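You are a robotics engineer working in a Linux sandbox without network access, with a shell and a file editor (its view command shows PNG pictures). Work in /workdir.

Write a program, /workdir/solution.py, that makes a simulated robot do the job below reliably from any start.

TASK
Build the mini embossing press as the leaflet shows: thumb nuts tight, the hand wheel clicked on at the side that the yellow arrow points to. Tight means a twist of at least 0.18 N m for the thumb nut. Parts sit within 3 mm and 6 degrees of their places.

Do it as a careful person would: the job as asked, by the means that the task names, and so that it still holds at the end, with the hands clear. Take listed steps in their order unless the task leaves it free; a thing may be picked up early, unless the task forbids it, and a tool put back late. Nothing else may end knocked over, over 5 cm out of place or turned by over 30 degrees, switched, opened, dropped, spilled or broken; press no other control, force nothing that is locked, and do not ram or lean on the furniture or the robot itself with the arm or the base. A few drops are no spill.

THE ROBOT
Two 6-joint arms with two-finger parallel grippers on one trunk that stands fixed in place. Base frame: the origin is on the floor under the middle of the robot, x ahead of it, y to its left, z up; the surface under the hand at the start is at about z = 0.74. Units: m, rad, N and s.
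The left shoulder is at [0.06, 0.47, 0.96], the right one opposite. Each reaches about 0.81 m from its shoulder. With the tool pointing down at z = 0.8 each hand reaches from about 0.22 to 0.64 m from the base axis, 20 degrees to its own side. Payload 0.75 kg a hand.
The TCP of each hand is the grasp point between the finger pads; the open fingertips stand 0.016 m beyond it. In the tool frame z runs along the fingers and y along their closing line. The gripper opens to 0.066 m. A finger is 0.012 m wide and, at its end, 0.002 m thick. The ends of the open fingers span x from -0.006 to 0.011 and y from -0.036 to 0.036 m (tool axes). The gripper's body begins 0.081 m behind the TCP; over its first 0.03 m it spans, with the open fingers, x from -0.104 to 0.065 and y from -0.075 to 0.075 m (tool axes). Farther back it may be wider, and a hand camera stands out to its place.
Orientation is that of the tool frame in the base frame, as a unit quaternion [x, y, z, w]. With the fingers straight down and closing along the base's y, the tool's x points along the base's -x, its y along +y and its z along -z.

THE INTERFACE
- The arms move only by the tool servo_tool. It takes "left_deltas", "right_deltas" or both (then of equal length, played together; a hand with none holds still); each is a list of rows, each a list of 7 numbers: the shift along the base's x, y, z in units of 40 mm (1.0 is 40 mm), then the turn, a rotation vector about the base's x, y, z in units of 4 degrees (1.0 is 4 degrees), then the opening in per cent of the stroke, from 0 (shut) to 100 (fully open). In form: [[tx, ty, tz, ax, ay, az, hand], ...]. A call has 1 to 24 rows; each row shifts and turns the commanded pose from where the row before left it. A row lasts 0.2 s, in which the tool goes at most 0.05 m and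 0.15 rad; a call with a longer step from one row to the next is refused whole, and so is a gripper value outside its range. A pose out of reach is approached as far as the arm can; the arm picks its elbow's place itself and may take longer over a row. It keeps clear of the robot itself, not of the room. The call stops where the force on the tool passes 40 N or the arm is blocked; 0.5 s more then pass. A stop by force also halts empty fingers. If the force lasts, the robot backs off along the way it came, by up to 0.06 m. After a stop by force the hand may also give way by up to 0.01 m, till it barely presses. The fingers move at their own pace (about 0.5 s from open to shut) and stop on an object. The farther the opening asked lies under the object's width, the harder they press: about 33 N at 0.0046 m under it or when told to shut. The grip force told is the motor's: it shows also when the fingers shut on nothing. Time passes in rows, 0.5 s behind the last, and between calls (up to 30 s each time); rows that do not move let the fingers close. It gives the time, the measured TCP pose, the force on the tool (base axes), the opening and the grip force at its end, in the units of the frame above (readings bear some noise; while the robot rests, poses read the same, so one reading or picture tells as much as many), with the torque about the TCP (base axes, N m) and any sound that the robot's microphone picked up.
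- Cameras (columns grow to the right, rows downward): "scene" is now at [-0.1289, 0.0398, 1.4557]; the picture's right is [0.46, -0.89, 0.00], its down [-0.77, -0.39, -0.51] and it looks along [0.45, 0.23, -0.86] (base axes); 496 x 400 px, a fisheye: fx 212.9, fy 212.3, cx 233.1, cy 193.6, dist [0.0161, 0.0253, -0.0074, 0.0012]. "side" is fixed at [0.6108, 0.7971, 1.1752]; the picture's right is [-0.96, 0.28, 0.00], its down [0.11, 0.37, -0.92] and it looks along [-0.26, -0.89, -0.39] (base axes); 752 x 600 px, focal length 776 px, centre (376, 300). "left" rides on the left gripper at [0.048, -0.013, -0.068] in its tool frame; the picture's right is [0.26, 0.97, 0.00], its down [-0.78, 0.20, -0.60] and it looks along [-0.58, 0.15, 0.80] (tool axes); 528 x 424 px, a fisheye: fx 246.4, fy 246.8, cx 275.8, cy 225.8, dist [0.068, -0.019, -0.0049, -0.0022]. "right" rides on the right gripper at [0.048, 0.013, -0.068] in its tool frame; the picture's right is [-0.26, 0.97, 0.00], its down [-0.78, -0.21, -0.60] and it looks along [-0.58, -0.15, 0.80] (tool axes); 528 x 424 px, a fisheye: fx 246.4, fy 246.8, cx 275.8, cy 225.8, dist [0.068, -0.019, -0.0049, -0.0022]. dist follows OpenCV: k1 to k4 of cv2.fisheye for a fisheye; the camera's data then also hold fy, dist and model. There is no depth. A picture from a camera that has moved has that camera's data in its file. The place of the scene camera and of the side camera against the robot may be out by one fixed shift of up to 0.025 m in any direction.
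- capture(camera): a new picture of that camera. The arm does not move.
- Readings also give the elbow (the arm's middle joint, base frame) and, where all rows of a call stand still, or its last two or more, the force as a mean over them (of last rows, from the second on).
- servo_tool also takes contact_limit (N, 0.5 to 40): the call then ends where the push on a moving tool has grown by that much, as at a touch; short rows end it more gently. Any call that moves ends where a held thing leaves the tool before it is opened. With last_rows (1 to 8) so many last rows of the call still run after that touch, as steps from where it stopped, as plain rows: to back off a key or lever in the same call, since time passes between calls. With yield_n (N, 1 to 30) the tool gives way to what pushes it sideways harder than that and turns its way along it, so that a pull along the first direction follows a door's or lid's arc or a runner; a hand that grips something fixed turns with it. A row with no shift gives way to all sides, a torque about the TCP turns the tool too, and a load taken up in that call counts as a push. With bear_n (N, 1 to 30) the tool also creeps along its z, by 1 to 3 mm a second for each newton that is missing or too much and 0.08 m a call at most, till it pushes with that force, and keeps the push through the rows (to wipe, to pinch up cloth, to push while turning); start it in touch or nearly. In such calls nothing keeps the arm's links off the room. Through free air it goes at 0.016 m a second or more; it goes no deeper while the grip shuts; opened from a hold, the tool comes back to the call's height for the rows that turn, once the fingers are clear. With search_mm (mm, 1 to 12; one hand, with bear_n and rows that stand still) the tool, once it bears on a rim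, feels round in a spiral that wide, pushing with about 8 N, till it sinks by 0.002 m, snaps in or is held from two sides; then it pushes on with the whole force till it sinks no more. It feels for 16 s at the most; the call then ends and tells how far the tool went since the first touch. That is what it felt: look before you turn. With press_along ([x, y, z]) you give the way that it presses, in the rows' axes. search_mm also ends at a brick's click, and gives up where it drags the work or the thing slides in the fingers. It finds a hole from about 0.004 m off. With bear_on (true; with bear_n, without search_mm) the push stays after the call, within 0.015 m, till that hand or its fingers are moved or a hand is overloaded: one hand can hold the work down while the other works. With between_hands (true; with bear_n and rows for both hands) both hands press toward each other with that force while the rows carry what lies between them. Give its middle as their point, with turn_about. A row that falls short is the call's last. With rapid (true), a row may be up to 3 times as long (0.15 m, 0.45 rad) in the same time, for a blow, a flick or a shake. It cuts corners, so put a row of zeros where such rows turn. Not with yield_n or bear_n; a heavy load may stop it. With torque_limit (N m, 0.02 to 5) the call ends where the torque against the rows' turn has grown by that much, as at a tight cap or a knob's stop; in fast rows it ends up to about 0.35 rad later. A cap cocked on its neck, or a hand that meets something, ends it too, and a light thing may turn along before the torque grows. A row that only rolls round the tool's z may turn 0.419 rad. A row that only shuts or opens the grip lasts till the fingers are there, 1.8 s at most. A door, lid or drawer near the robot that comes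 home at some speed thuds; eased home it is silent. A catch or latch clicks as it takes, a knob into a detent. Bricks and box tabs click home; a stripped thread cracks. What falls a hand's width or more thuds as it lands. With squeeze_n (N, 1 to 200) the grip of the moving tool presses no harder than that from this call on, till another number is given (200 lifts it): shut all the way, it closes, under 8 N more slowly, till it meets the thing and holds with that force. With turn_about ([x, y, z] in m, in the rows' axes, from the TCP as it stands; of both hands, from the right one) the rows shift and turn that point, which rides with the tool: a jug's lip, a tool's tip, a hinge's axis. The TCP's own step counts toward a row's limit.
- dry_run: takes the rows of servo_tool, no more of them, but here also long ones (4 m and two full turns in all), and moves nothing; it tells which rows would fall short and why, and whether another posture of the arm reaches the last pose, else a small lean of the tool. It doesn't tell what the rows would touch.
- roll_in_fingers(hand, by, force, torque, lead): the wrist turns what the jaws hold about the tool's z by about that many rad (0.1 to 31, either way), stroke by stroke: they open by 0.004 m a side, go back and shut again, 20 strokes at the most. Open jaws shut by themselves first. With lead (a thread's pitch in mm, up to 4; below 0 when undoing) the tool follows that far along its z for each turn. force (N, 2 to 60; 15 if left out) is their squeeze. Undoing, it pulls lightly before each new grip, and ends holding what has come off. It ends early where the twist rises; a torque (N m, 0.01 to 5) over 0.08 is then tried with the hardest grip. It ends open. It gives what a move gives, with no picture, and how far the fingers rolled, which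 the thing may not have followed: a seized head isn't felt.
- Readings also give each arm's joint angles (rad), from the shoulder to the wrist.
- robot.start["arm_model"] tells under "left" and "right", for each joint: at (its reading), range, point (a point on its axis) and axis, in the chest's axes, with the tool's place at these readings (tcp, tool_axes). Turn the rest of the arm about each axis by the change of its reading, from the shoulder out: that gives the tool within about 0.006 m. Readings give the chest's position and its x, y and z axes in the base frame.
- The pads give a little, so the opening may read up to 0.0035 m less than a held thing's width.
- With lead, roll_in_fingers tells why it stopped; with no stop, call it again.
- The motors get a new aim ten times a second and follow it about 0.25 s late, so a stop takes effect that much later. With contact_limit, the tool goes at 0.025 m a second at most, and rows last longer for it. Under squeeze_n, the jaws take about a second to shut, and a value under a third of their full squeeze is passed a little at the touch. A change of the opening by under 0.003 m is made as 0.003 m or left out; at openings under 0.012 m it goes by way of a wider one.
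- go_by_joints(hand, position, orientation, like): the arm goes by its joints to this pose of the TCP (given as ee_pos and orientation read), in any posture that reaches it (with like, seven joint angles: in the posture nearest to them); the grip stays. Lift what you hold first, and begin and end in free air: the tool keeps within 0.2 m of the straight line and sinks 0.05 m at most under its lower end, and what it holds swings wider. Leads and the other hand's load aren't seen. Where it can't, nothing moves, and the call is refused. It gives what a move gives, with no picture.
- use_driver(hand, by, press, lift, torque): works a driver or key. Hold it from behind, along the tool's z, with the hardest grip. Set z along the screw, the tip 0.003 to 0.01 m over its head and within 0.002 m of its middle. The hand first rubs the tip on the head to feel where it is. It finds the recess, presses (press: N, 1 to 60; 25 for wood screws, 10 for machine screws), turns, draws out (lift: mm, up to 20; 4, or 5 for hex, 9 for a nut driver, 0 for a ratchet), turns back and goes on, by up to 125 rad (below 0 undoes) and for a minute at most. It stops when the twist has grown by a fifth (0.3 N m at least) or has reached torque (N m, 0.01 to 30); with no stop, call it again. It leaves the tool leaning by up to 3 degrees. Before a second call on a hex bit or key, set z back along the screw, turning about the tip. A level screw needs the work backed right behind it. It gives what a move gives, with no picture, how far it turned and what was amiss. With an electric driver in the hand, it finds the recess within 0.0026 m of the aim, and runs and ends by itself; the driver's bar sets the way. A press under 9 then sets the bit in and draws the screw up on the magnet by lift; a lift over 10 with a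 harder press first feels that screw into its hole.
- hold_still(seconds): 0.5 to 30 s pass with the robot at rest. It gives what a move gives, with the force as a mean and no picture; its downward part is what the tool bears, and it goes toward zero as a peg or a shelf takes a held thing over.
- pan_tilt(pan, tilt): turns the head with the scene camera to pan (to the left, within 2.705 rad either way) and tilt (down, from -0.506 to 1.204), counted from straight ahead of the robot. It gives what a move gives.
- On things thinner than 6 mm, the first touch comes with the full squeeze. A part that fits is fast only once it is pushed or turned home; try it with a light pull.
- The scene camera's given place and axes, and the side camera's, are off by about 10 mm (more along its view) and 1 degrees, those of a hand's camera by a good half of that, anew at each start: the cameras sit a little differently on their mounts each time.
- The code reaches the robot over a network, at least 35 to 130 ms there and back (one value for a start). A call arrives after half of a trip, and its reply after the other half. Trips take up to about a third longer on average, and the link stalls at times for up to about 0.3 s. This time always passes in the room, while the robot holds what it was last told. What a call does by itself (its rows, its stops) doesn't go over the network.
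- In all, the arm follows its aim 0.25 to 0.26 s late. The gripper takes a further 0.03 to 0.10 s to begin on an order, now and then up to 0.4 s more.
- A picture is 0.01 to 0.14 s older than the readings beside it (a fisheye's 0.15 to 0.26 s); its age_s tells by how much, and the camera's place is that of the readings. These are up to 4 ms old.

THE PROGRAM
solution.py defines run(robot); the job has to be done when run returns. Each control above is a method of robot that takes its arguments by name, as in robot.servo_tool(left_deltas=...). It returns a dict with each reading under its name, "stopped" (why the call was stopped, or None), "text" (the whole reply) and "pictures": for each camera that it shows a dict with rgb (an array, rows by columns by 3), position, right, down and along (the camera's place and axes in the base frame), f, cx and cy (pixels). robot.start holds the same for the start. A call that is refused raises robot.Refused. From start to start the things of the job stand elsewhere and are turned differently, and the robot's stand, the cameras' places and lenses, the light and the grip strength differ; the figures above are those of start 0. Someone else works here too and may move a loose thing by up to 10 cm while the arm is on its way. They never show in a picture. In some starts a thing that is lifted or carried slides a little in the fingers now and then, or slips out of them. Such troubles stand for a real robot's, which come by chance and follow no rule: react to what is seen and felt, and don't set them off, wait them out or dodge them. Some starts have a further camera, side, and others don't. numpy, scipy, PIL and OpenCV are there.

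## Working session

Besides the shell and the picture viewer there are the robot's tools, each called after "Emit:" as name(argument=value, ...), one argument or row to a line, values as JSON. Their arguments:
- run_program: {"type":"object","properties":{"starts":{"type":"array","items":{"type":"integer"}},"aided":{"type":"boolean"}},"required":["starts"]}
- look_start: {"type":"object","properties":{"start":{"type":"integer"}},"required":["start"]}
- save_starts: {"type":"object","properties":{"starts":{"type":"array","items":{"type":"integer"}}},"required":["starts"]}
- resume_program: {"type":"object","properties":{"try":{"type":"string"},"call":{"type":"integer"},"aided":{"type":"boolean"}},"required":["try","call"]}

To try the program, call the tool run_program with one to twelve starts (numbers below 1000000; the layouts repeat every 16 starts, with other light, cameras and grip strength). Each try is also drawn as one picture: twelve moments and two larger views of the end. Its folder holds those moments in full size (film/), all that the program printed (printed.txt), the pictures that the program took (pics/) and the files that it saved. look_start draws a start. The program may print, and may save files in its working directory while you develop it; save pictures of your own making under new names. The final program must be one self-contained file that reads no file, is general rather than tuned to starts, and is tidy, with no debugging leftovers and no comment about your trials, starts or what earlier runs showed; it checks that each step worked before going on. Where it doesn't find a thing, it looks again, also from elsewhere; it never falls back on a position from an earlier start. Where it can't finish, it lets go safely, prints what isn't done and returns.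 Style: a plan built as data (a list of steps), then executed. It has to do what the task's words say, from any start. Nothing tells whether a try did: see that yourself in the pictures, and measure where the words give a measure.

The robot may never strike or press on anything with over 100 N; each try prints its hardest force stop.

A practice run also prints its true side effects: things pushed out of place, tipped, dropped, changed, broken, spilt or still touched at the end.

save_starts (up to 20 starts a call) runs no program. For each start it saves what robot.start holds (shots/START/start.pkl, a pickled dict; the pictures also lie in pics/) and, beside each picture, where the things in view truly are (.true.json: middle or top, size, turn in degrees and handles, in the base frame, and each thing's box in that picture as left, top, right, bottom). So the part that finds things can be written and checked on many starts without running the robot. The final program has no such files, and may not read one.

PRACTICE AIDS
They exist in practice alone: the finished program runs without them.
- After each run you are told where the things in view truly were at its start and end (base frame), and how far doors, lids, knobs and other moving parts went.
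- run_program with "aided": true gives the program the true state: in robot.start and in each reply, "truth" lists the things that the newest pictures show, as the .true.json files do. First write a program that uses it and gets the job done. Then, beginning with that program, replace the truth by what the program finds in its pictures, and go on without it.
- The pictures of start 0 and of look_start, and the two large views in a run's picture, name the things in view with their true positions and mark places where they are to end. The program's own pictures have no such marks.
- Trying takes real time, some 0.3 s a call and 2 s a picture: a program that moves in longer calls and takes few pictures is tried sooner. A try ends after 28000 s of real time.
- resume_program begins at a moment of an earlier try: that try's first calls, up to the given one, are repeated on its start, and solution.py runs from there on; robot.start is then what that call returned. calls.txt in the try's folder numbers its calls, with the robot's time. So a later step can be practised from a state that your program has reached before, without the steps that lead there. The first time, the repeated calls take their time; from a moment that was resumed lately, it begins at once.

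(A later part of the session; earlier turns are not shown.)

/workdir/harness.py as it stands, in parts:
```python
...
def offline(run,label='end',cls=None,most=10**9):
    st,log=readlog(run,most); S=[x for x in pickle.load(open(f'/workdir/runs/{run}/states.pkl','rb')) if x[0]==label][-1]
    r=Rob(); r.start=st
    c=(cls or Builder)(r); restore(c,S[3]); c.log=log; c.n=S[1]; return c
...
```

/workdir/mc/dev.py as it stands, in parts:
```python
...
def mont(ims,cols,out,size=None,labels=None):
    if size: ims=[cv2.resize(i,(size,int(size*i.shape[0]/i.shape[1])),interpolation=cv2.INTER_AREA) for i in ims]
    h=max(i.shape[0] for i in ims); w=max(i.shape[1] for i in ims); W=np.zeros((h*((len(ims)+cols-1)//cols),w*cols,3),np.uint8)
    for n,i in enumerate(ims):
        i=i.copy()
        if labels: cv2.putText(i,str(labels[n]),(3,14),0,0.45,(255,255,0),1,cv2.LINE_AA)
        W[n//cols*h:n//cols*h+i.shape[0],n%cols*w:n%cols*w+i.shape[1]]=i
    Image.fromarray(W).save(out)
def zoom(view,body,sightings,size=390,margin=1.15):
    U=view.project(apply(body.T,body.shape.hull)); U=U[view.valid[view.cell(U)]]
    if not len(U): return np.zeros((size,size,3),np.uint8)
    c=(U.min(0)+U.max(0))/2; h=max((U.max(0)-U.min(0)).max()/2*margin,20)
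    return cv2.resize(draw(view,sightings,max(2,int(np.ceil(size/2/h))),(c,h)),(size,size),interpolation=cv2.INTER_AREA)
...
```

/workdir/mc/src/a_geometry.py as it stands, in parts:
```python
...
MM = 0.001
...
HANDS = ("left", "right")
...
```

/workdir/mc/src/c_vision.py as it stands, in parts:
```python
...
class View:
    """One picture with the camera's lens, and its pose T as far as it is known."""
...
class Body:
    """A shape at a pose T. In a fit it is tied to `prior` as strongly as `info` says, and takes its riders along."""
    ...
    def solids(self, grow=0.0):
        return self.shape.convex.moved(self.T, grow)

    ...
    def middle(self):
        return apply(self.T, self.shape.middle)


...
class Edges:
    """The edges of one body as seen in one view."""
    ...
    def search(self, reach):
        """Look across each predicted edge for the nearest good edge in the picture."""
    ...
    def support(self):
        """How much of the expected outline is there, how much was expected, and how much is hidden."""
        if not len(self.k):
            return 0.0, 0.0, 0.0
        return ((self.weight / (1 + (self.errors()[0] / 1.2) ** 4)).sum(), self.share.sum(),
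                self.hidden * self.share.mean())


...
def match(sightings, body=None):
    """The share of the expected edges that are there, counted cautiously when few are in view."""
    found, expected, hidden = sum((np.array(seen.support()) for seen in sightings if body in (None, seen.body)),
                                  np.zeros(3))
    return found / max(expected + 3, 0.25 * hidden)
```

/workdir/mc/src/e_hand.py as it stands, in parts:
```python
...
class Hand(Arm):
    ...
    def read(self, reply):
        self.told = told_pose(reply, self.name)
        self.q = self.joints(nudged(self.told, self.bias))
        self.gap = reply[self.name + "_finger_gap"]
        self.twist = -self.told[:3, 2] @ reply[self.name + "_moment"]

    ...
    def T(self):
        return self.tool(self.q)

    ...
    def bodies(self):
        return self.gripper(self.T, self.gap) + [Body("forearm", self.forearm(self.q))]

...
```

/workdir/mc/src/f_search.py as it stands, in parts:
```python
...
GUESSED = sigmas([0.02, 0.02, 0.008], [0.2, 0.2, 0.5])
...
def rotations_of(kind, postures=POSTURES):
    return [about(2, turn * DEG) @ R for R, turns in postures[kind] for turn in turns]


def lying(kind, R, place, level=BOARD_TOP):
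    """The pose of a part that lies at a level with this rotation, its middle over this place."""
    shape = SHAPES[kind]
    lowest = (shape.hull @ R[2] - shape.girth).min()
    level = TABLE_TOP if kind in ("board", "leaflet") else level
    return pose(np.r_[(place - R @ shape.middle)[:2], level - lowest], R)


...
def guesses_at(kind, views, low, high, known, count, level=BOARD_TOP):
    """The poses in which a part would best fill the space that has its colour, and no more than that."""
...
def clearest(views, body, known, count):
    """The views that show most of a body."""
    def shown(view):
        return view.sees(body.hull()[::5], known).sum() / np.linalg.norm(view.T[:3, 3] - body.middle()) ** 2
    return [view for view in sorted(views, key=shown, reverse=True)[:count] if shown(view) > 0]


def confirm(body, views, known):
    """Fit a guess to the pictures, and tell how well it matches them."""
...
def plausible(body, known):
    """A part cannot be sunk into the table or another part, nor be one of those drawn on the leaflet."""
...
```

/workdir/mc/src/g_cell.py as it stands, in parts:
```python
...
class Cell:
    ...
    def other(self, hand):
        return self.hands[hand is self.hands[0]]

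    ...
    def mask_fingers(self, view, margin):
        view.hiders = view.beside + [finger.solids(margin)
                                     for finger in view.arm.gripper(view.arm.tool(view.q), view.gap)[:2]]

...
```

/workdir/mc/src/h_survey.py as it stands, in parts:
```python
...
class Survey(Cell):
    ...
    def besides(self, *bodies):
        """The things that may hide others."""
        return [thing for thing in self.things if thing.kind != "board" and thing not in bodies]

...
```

```bash
cd /workdir; cat src/c_vision.py | sed -n 1,125p; cat t63.py t64.py
```

```text
# ---------------------------------------------------------------- pictures

USUAL_GREY = np.array([175.0, 158, 155])
GRAZING = 0.12


def tones(rgb, grey):
    logs = np.log((rgb / grey * 170 + 8) / 178)
    return np.stack([logs[..., 0] - logs[..., 1], logs[..., 2] - logs[..., 1], logs.mean(-1)], -1)


def unclipped(rgb, grey):
    """Make up for burnt-out channels from the next cooler one, as on a cream surface."""
    for k, warmth in ((1, 1.09), (0, 1.0)):
        guess = rgb[..., k + 1] * (warmth * grey[k] / grey[k + 1])
        rgb[..., k] += np.maximum(guess - rgb[..., k], 0) * np.clip((rgb[..., k] - 244) / 8, 0, 1)
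    return rgb


def told_camera(picture):
    axes = np.array([picture["right"], picture["down"], picture["along"]]).T
    return pose(picture["position"], Rotation.from_matrix(axes).as_matrix())


class View:
    """One picture with the camera's lens, and its pose T as far as it is known."""

    size = 6

    def __init__(self, picture, arm=None):
        self.image = np.ascontiguousarray(picture["rgb"], np.uint8)
        self.focal = np.array([picture["f"], picture.get("fy", picture["f"])])
        self.centre = np.array([picture["cx"], picture["cy"]])
        self.dist = picture.get("dist") if picture.get("model") == "fisheye" else None
        lit = cv2.morphologyEx((self.smooth().max(2) > 9).astype(np.uint8), cv2.MORPH_OPEN, np.ones((5, 5)))
        disc = cv2.fillConvexPoly(np.zeros_like(lit), cv2.convexHull(cv2.findNonZero(lit)), 1)
        self.valid = cv2.erode(disc, np.ones((9, 9)), borderValue=0) > 0
        self.T, self.arm, self.hiders = told_camera(picture), arm, []
        self.info = sigmas(0.2 * MM, 0.05 * DEG)
        if arm:
            self.q = arm.joints(self.T @ inv(arm.mount))
            self.T = arm.camera(self.q)
        self.sort_colours(arm.grey if arm else USUAL_GREY)

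    def smooth(self):
        return cv2.GaussianBlur(self.image.astype(np.float32), (0, 0), 0.8)

    def sort_colours(self, grey):
        """Work out how likely each pixel is to show each colour of the palette."""
        seen, odds = tones(unclipped(self.smooth(), grey), grey.astype(np.float32)), []
        for mean, spread, (a, b, c) in PALETTE.values():
            root = np.linalg.cholesky(np.array([[1, a, b], [a, 1, c], [b, c, 1]]) * np.outer(spread, spread))
            off = cv2.transform(seen, np.linalg.solve(root, np.c_[np.eye(3), np.negative(mean)]))
            odds.append((1 + dot(off, off) / 8) ** -5.5 / np.float32(np.linalg.det(root)))
        scale = 255 / sum(odds)
        for colour, other, share in MISTAKEN:
            odds[COLOURS.index(colour)] += share * odds[COLOURS.index(other)]
        self.odds = np.stack([(p * scale).astype(np.uint8) for p in odds], -1)

    def tie(self):
        """How far the view is from where its arm's readings put it."""
        return between(self.arm.camera(self.q), self.T), [(self, np.eye(6)), (self.arm, -self.arm.sway(self.q))]

    def move(self, step):
        self.T = nudged(self.T, step)

    def bent(self, theta):
        if self.dist is None:
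            return np.tan(theta)
        k, t2 = self.dist, theta * theta
        return theta * (1 + t2 * (k[0] + t2 * (k[1] + t2 * (k[2] + t2 * k[3]))))

    def pixels(self, local):
        off = np.hypot(local[..., 0], local[..., 1]) + 1e-12
        theta = np.arctan2(off, local[..., 2])
        bent = np.where(theta < 1.35, self.bent(np.minimum(theta, 1.35)), 10)
        return local[..., :2] * (bent / off)[..., None] * self.focal + self.centre

    def project(self, points):
        return self.pixels((points - self.T[:3, 3]) @ self.T[:3, :3])

    def rays(self, pixels):
        """Unit rays through the pixels, in the camera's axes."""
        flat = (pixels - self.centre) / self.focal
        off = np.linalg.norm(flat, axis=-1) + 1e-12
        table = np.linspace(0, 1.35, 600)
        theta = np.interp(off, self.bent(table), table)
        return np.concatenate([flat * (np.sin(theta) / off)[..., None], np.cos(theta)[..., None]], -1)

    def cell(self, pixels):
        """Row and column of the nearest pixel in the picture."""
        u = np.clip(pixels, 0, np.array(self.valid.shape[::-1]) - 1).round().astype(int)
        return u[..., 1], u[..., 0]

    def sees(self, points, others=()):
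        """Which of the points are in the picture, with nothing in front of them."""
        seen = self.valid[self.cell(self.project(points))]
        hiders = self.hiders + [other.solids(0.3 * MM) for other in others]
        if hiders:
            seen[seen] = Solids.joined(hiders).hit(self.T[:3, 3], points[seen]) > 1
        return seen

    def sample(self, pixels):
        u = pixels.astype(np.float32)
        return cv2.remap(self.image, u[..., 0], u[..., 1], cv2.INTER_LINEAR,
                         borderMode=cv2.BORDER_REPLICATE).astype(np.float32)

    def chance(self, pixels, paint):
        """How likely the pixels are to show those colours."""
        return self.odds[(*self.cell(pixels), paint)] / 255


class Body:
    """A shape at a pose T. In a fit it is tied to `prior` as strongly as `info` says, and takes its riders along."""

    size = 6

    def __init__(self, kind, T, info=None):
        self.kind, self.shape, self.T, self.prior, self.info = kind, SHAPES[kind], T, T, info
        self.carrier, self.riders = None, []

    def loosen(self, shift, turn):
        self.prior, self.info = self.T, sigmas(shift, turn)
        return self

# t63.py run label lo hi kind : guesses and their quality
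from dev import *
def views(c,lo,hi):
    V=[]
    for i in range(lo,hi):
        k,a,r=c.log[i]
        if k!='capture':
            for g in c.hands: g.read(r)
        elif a['camera'] in HANDS:
            h=c.hands[HANDS.index(a['camera'])]; v=View(r['pictures'][h.name],h); v.gap=h.gap; v.beside=[b.solids() for b in c.other(h).bodies()[:3]]; c.mask_fingers(v,MM); v.i=i; V.append(v)
    return V
if __name__=='__main__':
    run=sys.argv[1]; label,lo,hi=map(int,sys.argv[2:5]); kind=sys.argv[5]
    c=offline(run,label,None,hi); V=views(c,lo,hi); print(len(V),[(b.kind,np.round(b.T[:3,3],3).tolist()) for b in c.things if b.kind in ('leaflet',kind)])
    known=[b for b in c.besides() if b.kind!=kind or b.carrier]; R=[]
    for g in guesses_at(kind,V,c.low-.06,c.high+.06,known,14):
        T=g.T; q=confirm(g,V,known); R.append((q,g)); print(np.round(T[:3,3],3),np.round(rotvec(T[:3,:3])/DEG),'->',np.round(g.T[:3,3],3),np.round(rotvec(g.T[:3,:3])/DEG),round(q,2))
    q,g=max(R,key=lambda r:r[0]); W=clearest(V,g,known,4); S=fit(W,[g],[g],(2,),known)
    mont([zoom(v,g,S) for v in W],4,'v/a.png',None,[f'{v.i} {match([s for s in S if s.view is v]):.2f}' for v in W])
# regression: find all parts again in the survey's pictures
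from t63 import *
import dev
for run in sys.argv[1:]:
    n=[s for s in pickle.load(open(f'runs/{run}/states.pkl','rb')) if s[0]==1][0][1]
    c=offline(run,1,None,n); V=views(c,0,n); old=c.things; c.things=[t for t in old if t.kind in('board','base','cradles')]; out=[]
    Q=[]; conf=dev.confirm
    def spy(b,v,k):
        q=conf(b,v,k); Q.append((q,b)); return q
    dev.confirm=spy
    for kind,count in KIT.items():
        beyond=.3*X[:2]*(kind=='leaflet')
        for _ in range(count):
            Q.clear(); f=find(kind,1,V,c.low+beyond,c.high+beyond,c.besides()); c.things+=f
            if not f: out.append(kind+' MISSING %.2f'%max([q for q,b in Q]+[0])); continue
            d=min([np.linalg.norm(o.middle()-f[0].middle()) for o in old if o.kind==kind]+[9]); best=max(q for q,b in Q)
            hits=[k for k,(q,b) in enumerate(Q[:14]) if q>best-.1 and np.linalg.norm(b.middle()-f[0].middle())<.006]
            out.append(f'{kind[:3]} {best:.2f}/{len(hits)}'+(f' OFF{d*1e3:.0f}' if d>.003 else ''))
    dev.confirm=conf
    print(run[4:],'|'.join(out),flush=True)
```

```bash
cd /workdir; cat > t88.py <<'E'
# t88.py run label kind x y z yaw lo hi : true pose in the pictures of calls lo..hi
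from dev import *
run,label,kind=sys.argv[1],int(sys.argv[2]),sys.argv[3]; x,y,z,yaw=map(float,sys.argv[4:8]); lo,hi=int(sys.argv[8]),int(sys.argv[9])
c=offline(run,label,most=hi+1)
def view(i):
    h=c.hands[HANDS.index(c.log[i][1]['camera'])]; j=i
    while c.log[j][0]=='capture': j-=1
    for g in c.hands: g.read(c.log[j][2])
    v=View(c.log[i][2]['pictures'][h.name],h); v.gap=h.gap; v.beside=[b.solids() for b in c.other(h).bodies()[:3]]; c.mask_fingers(v,MM); v.i=i; return v
V=[view(i) for i in range(lo,hi) if c.log[i][0]=='capture' and c.log[i][1]['camera'] in HANDS]
print([(t.kind,np.round(t.middle()*1000)) for t in c.things if not t.carrier])
known=[t for t in c.besides() if not(t.kind==kind and np.linalg.norm(t.middle()[:2]-[x,y])<.04)]
best=None
for R in rotations_of(kind):
    b=Body(kind,lying(kind,R,np.array([x,y,0]),z),GUESSED); q=confirm(b,V,known)
    if best is None or q>best[0]: best=(q,b)
q,b=best; print('best',q,b.middle()*1000,b.T[:3,:3],plausible(b,known))
W=clearest(V,b,known,8); S=[Edges(v,b,known) for v in W]
for s in S: s.search(2)
mont([zoom(v,b,S,390,1.5) for v in W],4,'v/a.png',None,[f'{v.i} {match([s]):.2f} '+str(np.round(s.support())) for v,s in zip(W,S)])
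G=guesses_at(kind,V,c.low-.06,c.high+.06,known,14)
for g in G: p=g.middle()*1000; print(p,round(confirm(g,V,known),2),g.middle()*1000)
E
OMP_NUM_THREADS=1 python t88.py 025_start87 1 bed 0.572 0.3 0.749 0 0 110
```

```text
[('board', array([451.,  37., 744.])), ('base', array([486.,  37., 806.])), ('leaflet', array([774.,  29., 874.])), ('frame', array([534., 221., 788.])), ('frame', array([534., 163., 788.])), ('bridge', array([ 603., -147.,  765.])), ('bed', array([ 520., -277.,  768.])), ('wheel', array([ 429., -241.,  775.])), ('nut', array([ 417., -139.,  757.])), ('nut', array([332., -51., 757.])), ('nut', array([305.,  20., 757.])), ('nut', array([437., -89., 756.])), ('block', array([510., 299., 762.])), ('block', array([524., 398., 749.])), ('rubber', array([347., 230., 764.])), ('steel', array([ 352., -160.,  765.]))]
best 0.49718793353790786 [569.44 308.2  768.05] [[ 0.99 -0.16  0.  ]
 [ 0.16  0.99 -0.  ]
 [-0.    0.    1.  ]] True
[ 710.43 -153.22  778.  ] 0.23 [ 713.7  -155.28  781.24]
[702.43 -37.22 775.  ] 0.34 [708.42 -35.86 777.34]
[ 710.43 -153.22  775.  ] 0.33 [ 720.74 -156.91  775.44]
[698.43  -9.22 775.  ] 0.32 [708.08  -7.84 775.27]
[702.43 -37.22 778.  ] 0.32 [708.51 -39.04 778.56]
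[ 734.43 -161.22  766.85] 0.52 [ 744.97 -152.8   762.44]
[698.43  -9.22 778.  ] 0.27 [702.23  -6.03 782.71]
[686.43 114.78 778.  ] 0.26 [695.36 112.89 779.69]
[ 710.43 -125.22  775.  ] 0.37 [ 705.94 -128.74  784.69]
[734.43 234.78 778.  ] 0.58 [740.29 221.6  770.96]
[ 734.43 -165.22  775.  ] 0.31 [ 726.16 -165.39  784.48]
[686.43 114.78 775.  ] 0.26 [697.38 115.09 775.75]
[686.43 174.78 778.  ] 0.43 [692.79 178.88 778.07]
[694.43  18.78 778.  ] 0.15 [697.14  17.75 785.93]
```

View /workdir/v/a.png

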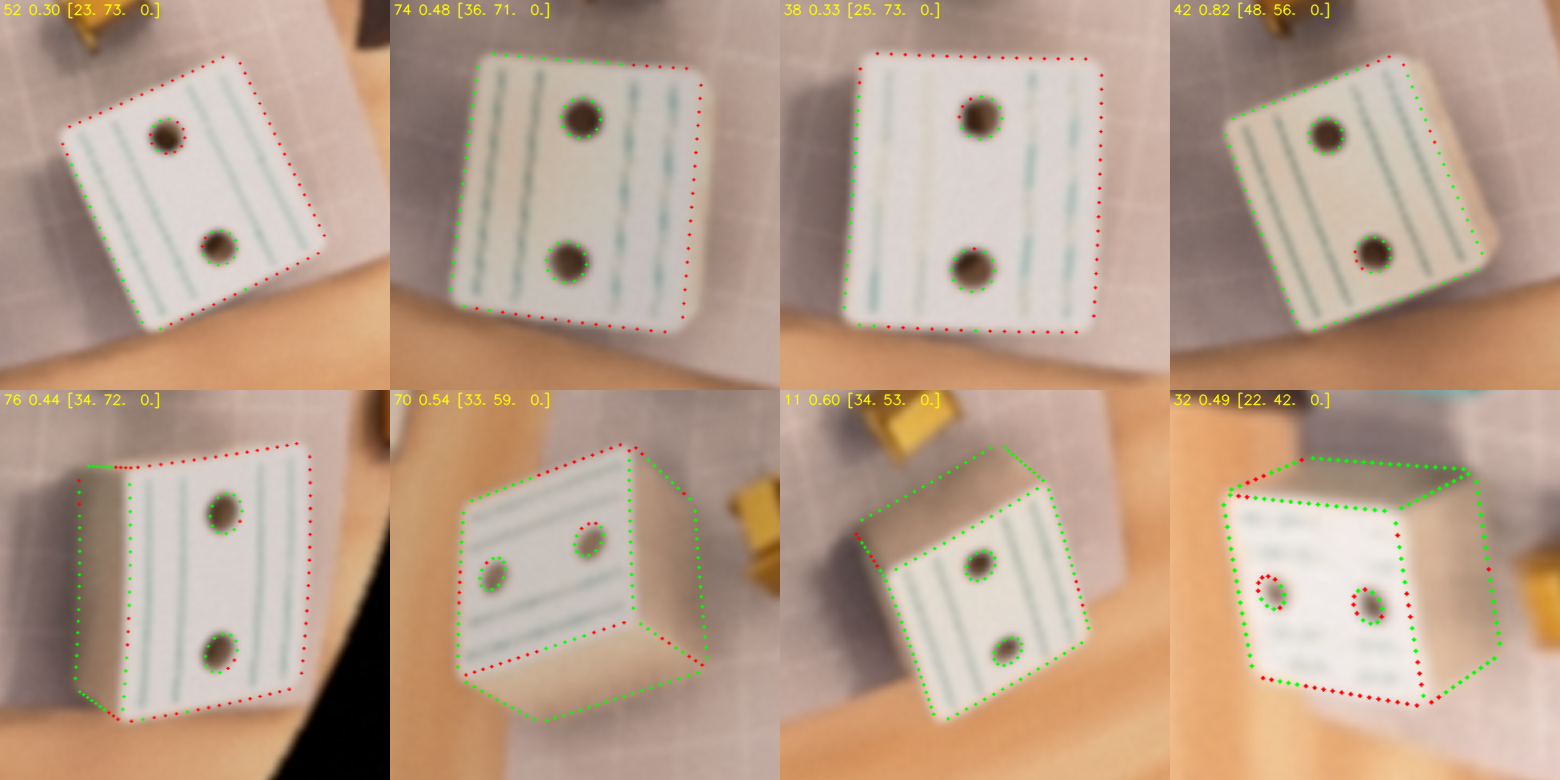

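```bash
cd /workdir; OMP_NUM_THREADS=1 python t88.py 025_start88 1 steel 0.299 -0.266 0.749 0 0 110; sed -n 150,294p src/c_vision.py
```

```text
[('board', array([397., -72., 744.])), ('base', array([432., -73., 806.])), ('leaflet', array([693., -42., 874.])), ('frame', array([483.,  52., 789.])), ('frame', array([484., 110., 788.])), ('bridge', array([ 540., -356.,  762.])), ('bed', array([433., 177., 767.])), ('bed', array([ 379., -457.,  759.])), ('wheel', array([ 371., -341.,  776.])), ('nut', array([ 261., -148.,  757.])), ('nut', array([ 381., -257.,  757.])), ('nut', array([ 458., -231.,  757.])), ('nut', array([307.,  35., 757.])), ('block', array([264.,  19., 762.])), ('block', array([390., 283., 753.])), ('rubber', array([298., 123., 765.]))]
best 0.7778059225349534 [ 295.26 -267.12  764.49] [[ 1.    0.01  0.  ]
 [-0.01  1.   -0.  ]
 [-0.    0.    1.  ]] True
[ 660.29 -238.71  765.  ] 0.25 [ 654.35 -244.05  767.52]
[188.29 257.29 765.  ] 0.27 [193.08 257.32 767.66]
[192.29 317.29 765.  ] 0.32 [192.9  313.9  767.29]
[192.29 361.29 765.  ] 0.26 [193.64 365.89 767.91]
[188.29 213.29 765.  ] 0.38 [183.94 213.46 755.87]
[ 640.29 -234.71  765.  ] 0.35 [ 639.32 -237.37  760.7 ]
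[188.29 405.29 765.  ] 0.26 [200.94 409.83 770.55]
[188.29 257.29 765.  ] 0.33 [192.79 254.2  769.65]
[192.29 317.29 765.  ] 0.34 [193.04 314.88 767.19]
[192.29 361.29 765.  ] 0.36 [193.02 358.7  765.28]
[188.29 417.29 765.  ] 0.36 [201.84 423.51 776.21]
[184.29 213.29 765.  ] 0.32 [180.93 214.96 753.83]
[ 680.29 -210.71  765.  ] 0.19 [ 666.32 -213.57  774.69]
[ 616.29 -234.71  765.  ] 0.28 [ 619.87 -224.93  760.38]

    def middle(self):
        return apply(self.T, self.shape.middle)


def outline(view, body):
    """The edge samples of a body that face the camera: their numbers, their places
    in the body's frame, their outward directions and whether they lie on its silhouette."""
    s = body.shape
    sight = s.point - apply(inv(body.T), view.T[:3, 3])
    look = unit(sight)
    face1, face2 = -dot(s.n1, look), -dot(s.n2, look)
    side = cross(s.tangent, look)
    slant = np.linalg.norm(side, axis=1)
    side /= slant[:, None] + 1e-9
    rod = s.kind == ROUND
    ridge = unit(s.n1 + s.n2)
    side *= np.where(rod, s.n1[:, 0], np.sign(dot(side, ridge)))[:, None]
    sine = np.clip(s.radius / (np.linalg.norm(sight, axis=1) * slant + 1e-9), 0, 0.9)[:, None]
    side = side * np.sqrt(1 - sine ** 2) - unit(look - s.tangent * dot(look, s.tangent)[:, None]) * sine
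    flatter, fuller = np.minimum(face1, face2), np.maximum(face1, face2)
    rim = ((flatter <= GRAZING) & (fuller > 2 * GRAZING)) | rod
    crease = flatter > np.where(s.kind == MARK, 0.25, GRAZING)
    k = np.nonzero((rim | crease) & (slant > 0.25) & (s.kind != BLIND))[0]
    out = np.where(rim[:, None], side, ridge)[k]
    return k, s.point[k] + out * s.radius[k, None], out, rim[k]


class Edges:
    """The edges of one body as seen in one view."""

    def __init__(self, view, body, others=()):
        self.view, self.body = view, body
        k, place, out, rim = outline(view, body)
        world, eye = apply(body.T, place), view.T[:3, 3]
        lifted = world + out @ body.T[:3, :3].T * 0.5 * MM
        keep = body.solids(-0.25 * MM).hit(eye, lifted) > 1
        facing = keep.sum()
        keep &= view.sees(lifted + unit(eye - lifted) * 1.5 * MM, [other for other in others if other is not body])
        self.hidden = facing - keep.sum()
        self.k, self.place, self.out, self.rim = k[keep], place[keep], out[keep], rim[keep]
        self.weight = self.strength = self.share = self.offset = np.zeros(len(self.k))

    def search(self, reach):
        """Look across each predicted edge for the nearest good edge in the picture."""
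        view, s, k = self.view, self.body.shape, self.k
        if not len(k):
            return
        R = self.body.T[:3, :3]
        world = apply(self.body.T, self.place)
        self.pixels = pixels = view.project(world)
        run = view.project(world + s.tangent[k] @ R.T * s.length[k, None]) - pixels
        along = unit(run)
        across = along[:, ::-1] * [1, -1]
        across *= np.where(dot(across, view.project(world + self.out @ R.T * MM) - pixels) < 0, -1, 1)[:, None]
        pitch = 0.5 if reach <= 6 else 1.0
        lead = int(1 / pitch)
        steps = np.arange(-reach - 1 - pitch, reach + 1 + 1.5 * pitch, pitch)
        line = pixels[:, None] + across[:, None] * steps[:, None]
        profile = sum(view.sample(line + along[:, None] * t) for t in (-1.2, 0, 1.2)) / 3
        rise = profile[:, 2 * lead:] - profile[:, :-2 * lead]
        level = profile[:, lead:-lead].mean(2) + 30
        slope = np.sqrt(dot(rise, rise) / 3 + dot(rise, rise) - rise.sum(2) ** 2 / 3)
        left, peak, right = slope[:, :-2], slope[:, 1:-1], slope[:, 2:]
        steps, line = steps[lead + 1:-lead - 1], line[:, lead + 1:-lead - 1]
        contrast = (peak / level[:, 1:-1]) ** 2
        paint = s.paint[k, None]
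        inner, outer = (view.chance(line + across[:, None] * t, paint) for t in (-2, 2))
        fits = np.where(self.rim[:, None], (0.1 + 0.9 * inner) * (1 - 0.4 * outer),
                        0.6 * (0.1 + 0.9 * np.maximum(inner, outer)))
        fits = np.where(paint == COLOURS.index("steel"), 0.7, fits)
        good = contrast / (contrast + 0.06 ** 2) * contrast ** 0.15 * fits * ((peak >= left) & (peak > right))
        best = (good / (1 + (steps / (0.6 * reach)) ** 2)).argmax(1)
        at = np.arange(len(k)), best
        bend = np.minimum(left[at] - 2 * peak[at] + right[at], -1e-6)
        self.offset = steps[best] + pitch * np.clip(0.5 * (left[at] - right[at]) / bend, -0.5, 0.5)
        found = pixels + across * self.offset[:, None]
        self.found = found
        self.plane = unit(cross(view.rays(found), view.rays(found + along / 2)))
        sharp = self.rim | (s.kind[k] == MARK)
        self.share = np.minimum(np.linalg.norm(run, axis=1) / 4, 1) \
            * np.where(sharp, 1, np.where(s.radius[k] > 0.8 * MM, 0.05, 0.25))
        self.strength = np.minimum(good[at] / 0.3, 1)
        self.weight = self.share * self.strength

    def errors(self):
        """Distances in pixels from the edges found, and how they change as the points move."""
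        world = apply(self.body.T, self.place)
        sight = world - self.view.T[:3, 3]
        slope = self.plane @ self.view.T[:3, :3].T * (self.view.focal[0] / np.linalg.norm(sight, axis=1))[:, None]
        return dot(slope, sight), slope, world

    def support(self):
        """How much of the expected outline is there, how much was expected, and how much is hidden."""
        if not len(self.k):
            return 0.0, 0.0, 0.0
        return ((self.weight / (1 + (self.errors()[0] / 1.2) ** 4)).sum(), self.share.sum(),
                self.hidden * self.share.mean())


def settle(sightings, free, scale):
    """One robust Gauss-Newton step of the free views, bodies and arms."""
    ends = np.cumsum([thing.size for thing in free])
    slot = {thing: slice(end - thing.size, end) for thing, end in zip(free, ends)}
    H, g = np.zeros((ends[-1],) * 2), np.zeros(ends[-1])

    def add(error, weighted, parts):
        parts = [(slot[thing], J) for thing, J in parts if thing in slot]
        for own, J in parts:
            left = weighted(J.T)
            g[own] += left @ error
            for other, K in parts:
                H[own, other] += left @ K

    for thing in free:
        error, parts = thing.tie()
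        add(error, lambda Jt: Jt @ thing.info, parts)
    for seen in sightings:
        if len(seen.k):
            error, slope, world = seen.errors()
            weight = seen.weight / (1 + (error / scale) ** 2) ** 2 / max(0.6, scale / 2) ** 2
            add(error, lambda Jt: Jt * weight,
                [(thing, sign * np.hstack([slope, cross(world - thing.T[:3, 3], slope)]))
                 for thing, sign in ((seen.body, 1), (seen.body.carrier, 1), (seen.view, -1)) if thing in slot])
    step = -np.linalg.solve(H, g)
    for thing in free:
        thing.move(step[slot[thing]])


def fit(views, bodies, free, reaches, others=()):
    """Move the free views, bodies and arms until the bodies' edges match the pictures."""
    for reach in reaches:
        sightings = [Edges(view, body, others) for view in views for body in bodies]
        for seen in sightings:
            seen.search(reach)
        for scale in (0.7, 0.4, 0.3):
            settle(sightings, free, max(reach * scale, 0.9))
    return sightings


def match(sightings, body=None):
    """The share of the expected edges that are there, counted cautiously when few are in view."""
    found, expected, hidden = sum((np.array(seen.support()) for seen in sightings if body in (None, seen.body)),
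                                  np.zeros(3))
    return found / max(expected + 3, 0.25 * hidden)
```

View /workdir/v/a.png

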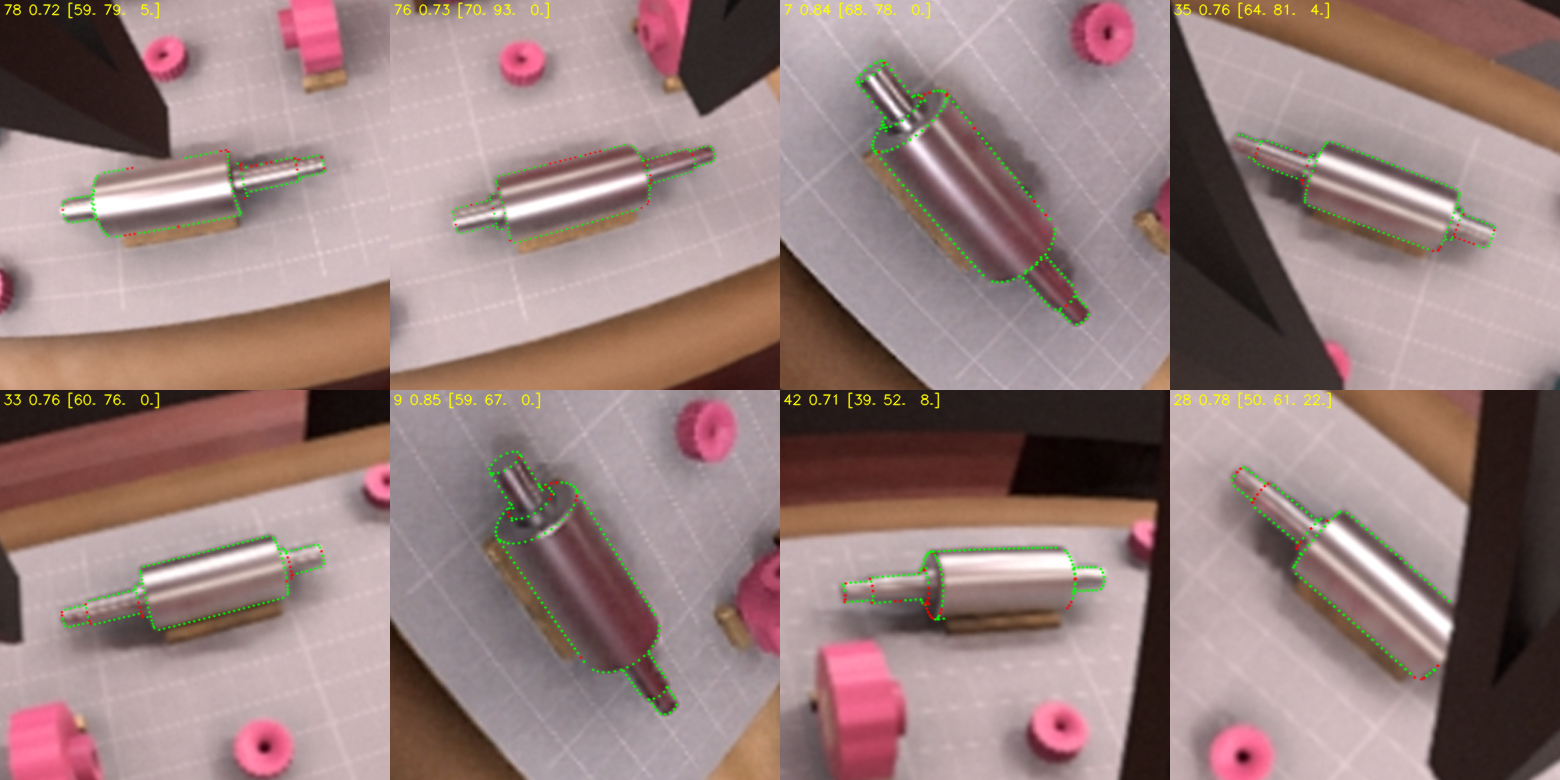

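```bash
cd /workdir; ls; wc -l src/*.py; cat src/f_search.py
```

```text
__pycache__
build.sh
bundle.py
cal
cal0.py
cal10.pkl
colours.npy
crop.py
dev.py
dry.py
e1.py
e2.py
e3.py
e4.py
e5.py
e6.py
ed.py
grid0.py
harness.py
kin0.py
lag.pkl
lg.py
lib0.py
mc
mont.py
o1.txt
o2.txt
o3.txt
old_b_shapes.py
old_c_vision.py
old_d_arm.py
p1.py
p2.py
p3.py
p4.py
p5.py
p6.py
pics
plot.py
pv.py
runs
shots
solution.py
src
src_021
src_023
src_024
start0
t1.py
t10.py
t11.py
t12.py
t13.py
t14.py
t15.py
t16.py
t17.py
t18.py
t19.py
t2.py
t20.py
t21.py
t22.py
t23.py
t24.py
t25.py
t26.py
t27.py
t28.py
t29.py
t3.py
t30.py
t31.py
t32.py
t33.py
t34.py
t35.py
t36.py
t37.py
t38.py
t39.py
t4.py
t40.py
t41.py
t42.py
t43.py
t44.py
t45.py
t46.py
t47.py
t48.py
t49.py
t5.py
t50.py
t51.py
t52.py
t53.py
t54.py
t55.py
t56.py
t57.py
t58.py
t59.py
t6.py
t60.py
t61.py
t62.py
t63.py
t64.py
t65.py
t66.py
t67.py
t68.py
t69.py
t7.py
t70.py
t71.py
t72.py
t73.py
t8.py
t80.py
t81.py
t82.py
t83.py
t84.py
t85.py
t86.py
t87.py
t88.py
t9.py
tones.pkl
trims.pkl
v
vis0.py
x1.py
x2.py
x3.py
x4.py
x5.py
x6.py
x7.py
   246 src/a_geometry.py
   182 src/b_shapes.py
   294 src/c_vision.py
   129 src/d_arm.py
   184 src/e_hand.py
   145 src/f_search.py
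   221 src/g_cell.py
   205 src/h_survey.py
   216 src/i_grips.py
   140 src/j_handle.py
   230 src/k_fit.py
   261 src/l_press.py
    79 src/m_plan.py
  2532 total
# ---------------------------------------------------------------- finding things in pictures

KIT = dict(leaflet=1, frame=2, bridge=1, bed=2, wheel=1, nut=4, block=2, rubber=1, steel=1)
UPRIGHT = np.eye(3)
ON_SIDE, ON_END, UPSIDE_DOWN = about(0, np.pi / 2), about(1, np.pi / 2), about(0, np.pi)
# For each kind: the ways it may lie, each with the turns (degrees) to try about the vertical.
HALF_TURN, FULL_TURN = range(0, 180, 30), range(0, 360, 30)
POSTURES = dict(
    base=[(UPRIGHT, range(0, 180, 20))],
    board=[(UPRIGHT, range(0, 180, 6))],
    leaflet=[(about(1, 29 * DEG), range(-28, 29, 4))],
    frame=[(UPRIGHT, HALF_TURN), (ON_SIDE, FULL_TURN), (ON_END, FULL_TURN)],
    bridge=[(UPRIGHT, HALF_TURN), (about(1, 0.3), FULL_TURN), (about(1, 0.6), FULL_TURN), (about(0, 0.25), FULL_TURN)],
    bed=[(UPRIGHT, range(0, 180, 22)), (ON_SIDE, HALF_TURN), (ON_END, HALF_TURN)],
    wheel=[(UPRIGHT, FULL_TURN), (ON_SIDE, [0]), (ON_SIDE.T, [0])],
    nut=[(UPRIGHT, [0]), (ON_SIDE, FULL_TURN)],
    block=[(UPRIGHT, HALF_TURN), (ON_SIDE, HALF_TURN), (ON_END, HALF_TURN)],
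    rubber=[(UPRIGHT, range(0, 180, 20))],
    steel=[(UPRIGHT, range(0, 360, 20))],
)
CELL = 4 * MM
GUESSED = sigmas([0.02, 0.02, 0.008], [0.2, 0.2, 0.5])
SEEN, SURE, CLEARLY_SEEN, BEYOND_DOUBT = 0.45, 0.55, 0.72, 0.85
# Things that look much the same when turned about, and how they are then turned.
NEAR_TWINS = dict(base=pose(R=about(2, np.pi)), steel=pose(R=about(2, np.pi)),
                  wheel=pose(-36 * MM * Y, about(2, np.pi)), nut=pose(4.3 * MM * Z, UPSIDE_DOWN))


def ground(low, high, z):
    """A level lattice of points."""
    axes = np.arange(low[0], high[0], CELL), np.arange(low[1], high[1], CELL), [z]
    return np.stack(np.meshgrid(*axes, indexing="ij"), -1)[:, :, 0]


def rotations_of(kind, postures=POSTURES):
    return [about(2, turn * DEG) @ R for R, turns in postures[kind] for turn in turns]


def lying(kind, R, place, level=BOARD_TOP):
    """The pose of a part that lies at a level with this rotation, its middle over this place."""
    shape = SHAPES[kind]
    lowest = (shape.hull @ R[2] - shape.girth).min()
    level = TABLE_TOP if kind in ("board", "leaflet") else level
    return pose(np.r_[(place - R @ shape.middle)[:2], level - lowest], R)


def agreement(views, lattice, colour, known):
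    """How well the views agree that each point has this colour."""
    points = lattice.reshape(-1, 3)
    votes, voters = np.full(len(points), 0.05 * np.log(0.1)), np.full(len(points), 0.05)
    for view in views:
        weight = view.sees(points, known) / (1 + (np.linalg.norm(points - view.T[:3, 3], axis=1) / 0.35) ** 2)
        votes += weight * np.log(0.1 + 0.9 * view.chance(view.project(points), COLOURS.index(colour)))
        voters += weight
    return np.exp(votes / voters).reshape(lattice.shape[:2])


def guesses_at(kind, views, low, high, known, count, level=BOARD_TOP):
    """The poses in which a part would best fill the space that has its colour, and no more than that."""
    shape = SHAPES[kind]
    rotations = rotations_of(kind)
    top = level + 16 * MM if kind in ("base", "leaflet") else Body(kind, lying(kind, rotations[0], Z, level)).hull()[:, 2].max()
    lattices = [ground(low, high, level + share * (top - level)) for share in (0.2, 0.5, 0.8)]
    slices = [agreement(views, lattice, shape.colour, known) for lattice in lattices]
    half = (int(shape.reach / CELL) + 3) * CELL
    scores = []
    for R in rotations:
        solids = shape.convex.moved(lying(kind, R, np.zeros(3), level), 1.5 * MM if kind != "leaflet" else CELL)
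        cuts = [solids.contain(ground([-half] * 2, [half + CELL / 2] * 2, lattice[0, 0, 2])) for lattice in lattices]
        cores = np.array(cuts, float)
        rims = np.array([cv2.dilate(core, np.ones((7, 7))) for core in cores]) * (1 - cores.max(0))
        kernels = cores / cores.sum() - 0.7 * rims / rims.sum()
        scores.append(sum(cv2.filter2D(cut, -1, kernel) for cut, kernel in zip(slices, kernels)))
    scores, ups, guesses = np.array(scores), np.array(rotations)[:, 2], []
    while len(guesses) < count and scores.max() > 0.05:
        k, i, j = np.unravel_index(scores.argmax(), scores.shape)
        guesses.append(Body(kind, lying(kind, rotations[k], lattices[0][i, j], level), GUESSED))
        near = np.linalg.norm(lattices[0] - lattices[0][i, j], axis=-1) < 0.6 * shape.reach
        scores[:, near] *= np.where(ups @ ups[k] > 0.999, 0.85, 0.95)[:, None]
        scores[k, near] = 0
    return guesses


def clearest(views, body, known, count):
    """The views that show most of a body."""
    def shown(view):
        return view.sees(body.hull()[::5], known).sum() / np.linalg.norm(view.T[:3, 3] - body.middle()) ** 2
    return [view for view in sorted(views, key=shown, reverse=True)[:count] if shown(view) > 0]


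def confirm(body, views, known):
    """Fit a guess to the pictures, and tell how well it matches them."""
    views = clearest(views, body, known, 4)
    wide = np.clip(body.shape.reach / MM / 4, 6, 20)
    for reaches in ((wide, wide * 0.7, 4), (wide * 0.7, 4, 3, 2)):
        quality = match(fit(views, [body] + body.riders, [body], reaches, known + body.riders)) if views else 0
        if quality < SURE / 2:
            break
    return quality


def plausible(body, known):
    """A part cannot be sunk into the table or another part, nor be one of those drawn on the leaflet."""
    if body.kind not in KIT or body.kind == "leaflet":
        return True
    points, girth, core = body.hull(), body.shape.girth, body.solids().centres[0]
    return (points[:, 2] - girth).min() > TABLE_TOP - 6 * MM and not any(
        thing.solids().distance(points, girth, 1) < 3 * MM if thing.kind == "leaflet" else thing.solids().contain(core)
        for thing in known if thing.kind in KIT)


def right_way_round(body, views, known):
    if body.kind not in NEAR_TWINS:
        return body
    twin = Body(body.kind, body.T @ NEAR_TWINS[body.kind])
    rivals = body.loosen(5 * MM, 0.1), twin.loosen(5 * MM, 0.1)
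    views = clearest(views, body, known, 8)
    return max(rivals, key=lambda rival: match(fit(views, [rival], [rival], (4, 3, 2), known)))


def best_of(guesses, views, known):
    """How well the best of these guesses matches the pictures, and that guess."""
    tried = [(confirm(guess, views, known), guess) for guess in guesses]
    return max((pair for pair in tried if plausible(pair[1], known)), key=lambda pair: pair[0], default=(0, None))


def all_postures(body, level):
    """Guesses that the thing in a body's place lies some other way."""
    return [Body(body.kind, lying(body.kind, R, body.middle(), level), GUESSED) for R in rotations_of(body.kind)]


def find(kind, count, views, low, high, known, level=BOARD_TOP):
    """Up to `count` things of a kind within an area, besides those known.
    Where the best guess is a doubtful one, every other posture is tried in its place."""
    found = []
    while len(found) < count:
        quality, body = best_of(guesses_at(kind, views, low, high, known + found, 14, level), views, known + found)
        if kind in KIT and 0.4 < quality < BEYOND_DOUBT:
            quality, body = best_of([body] + all_postures(body, level), views, known + found)
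        if quality < SURE:
            break
        found.append(right_way_round(body, views, known + found))
    return found
```

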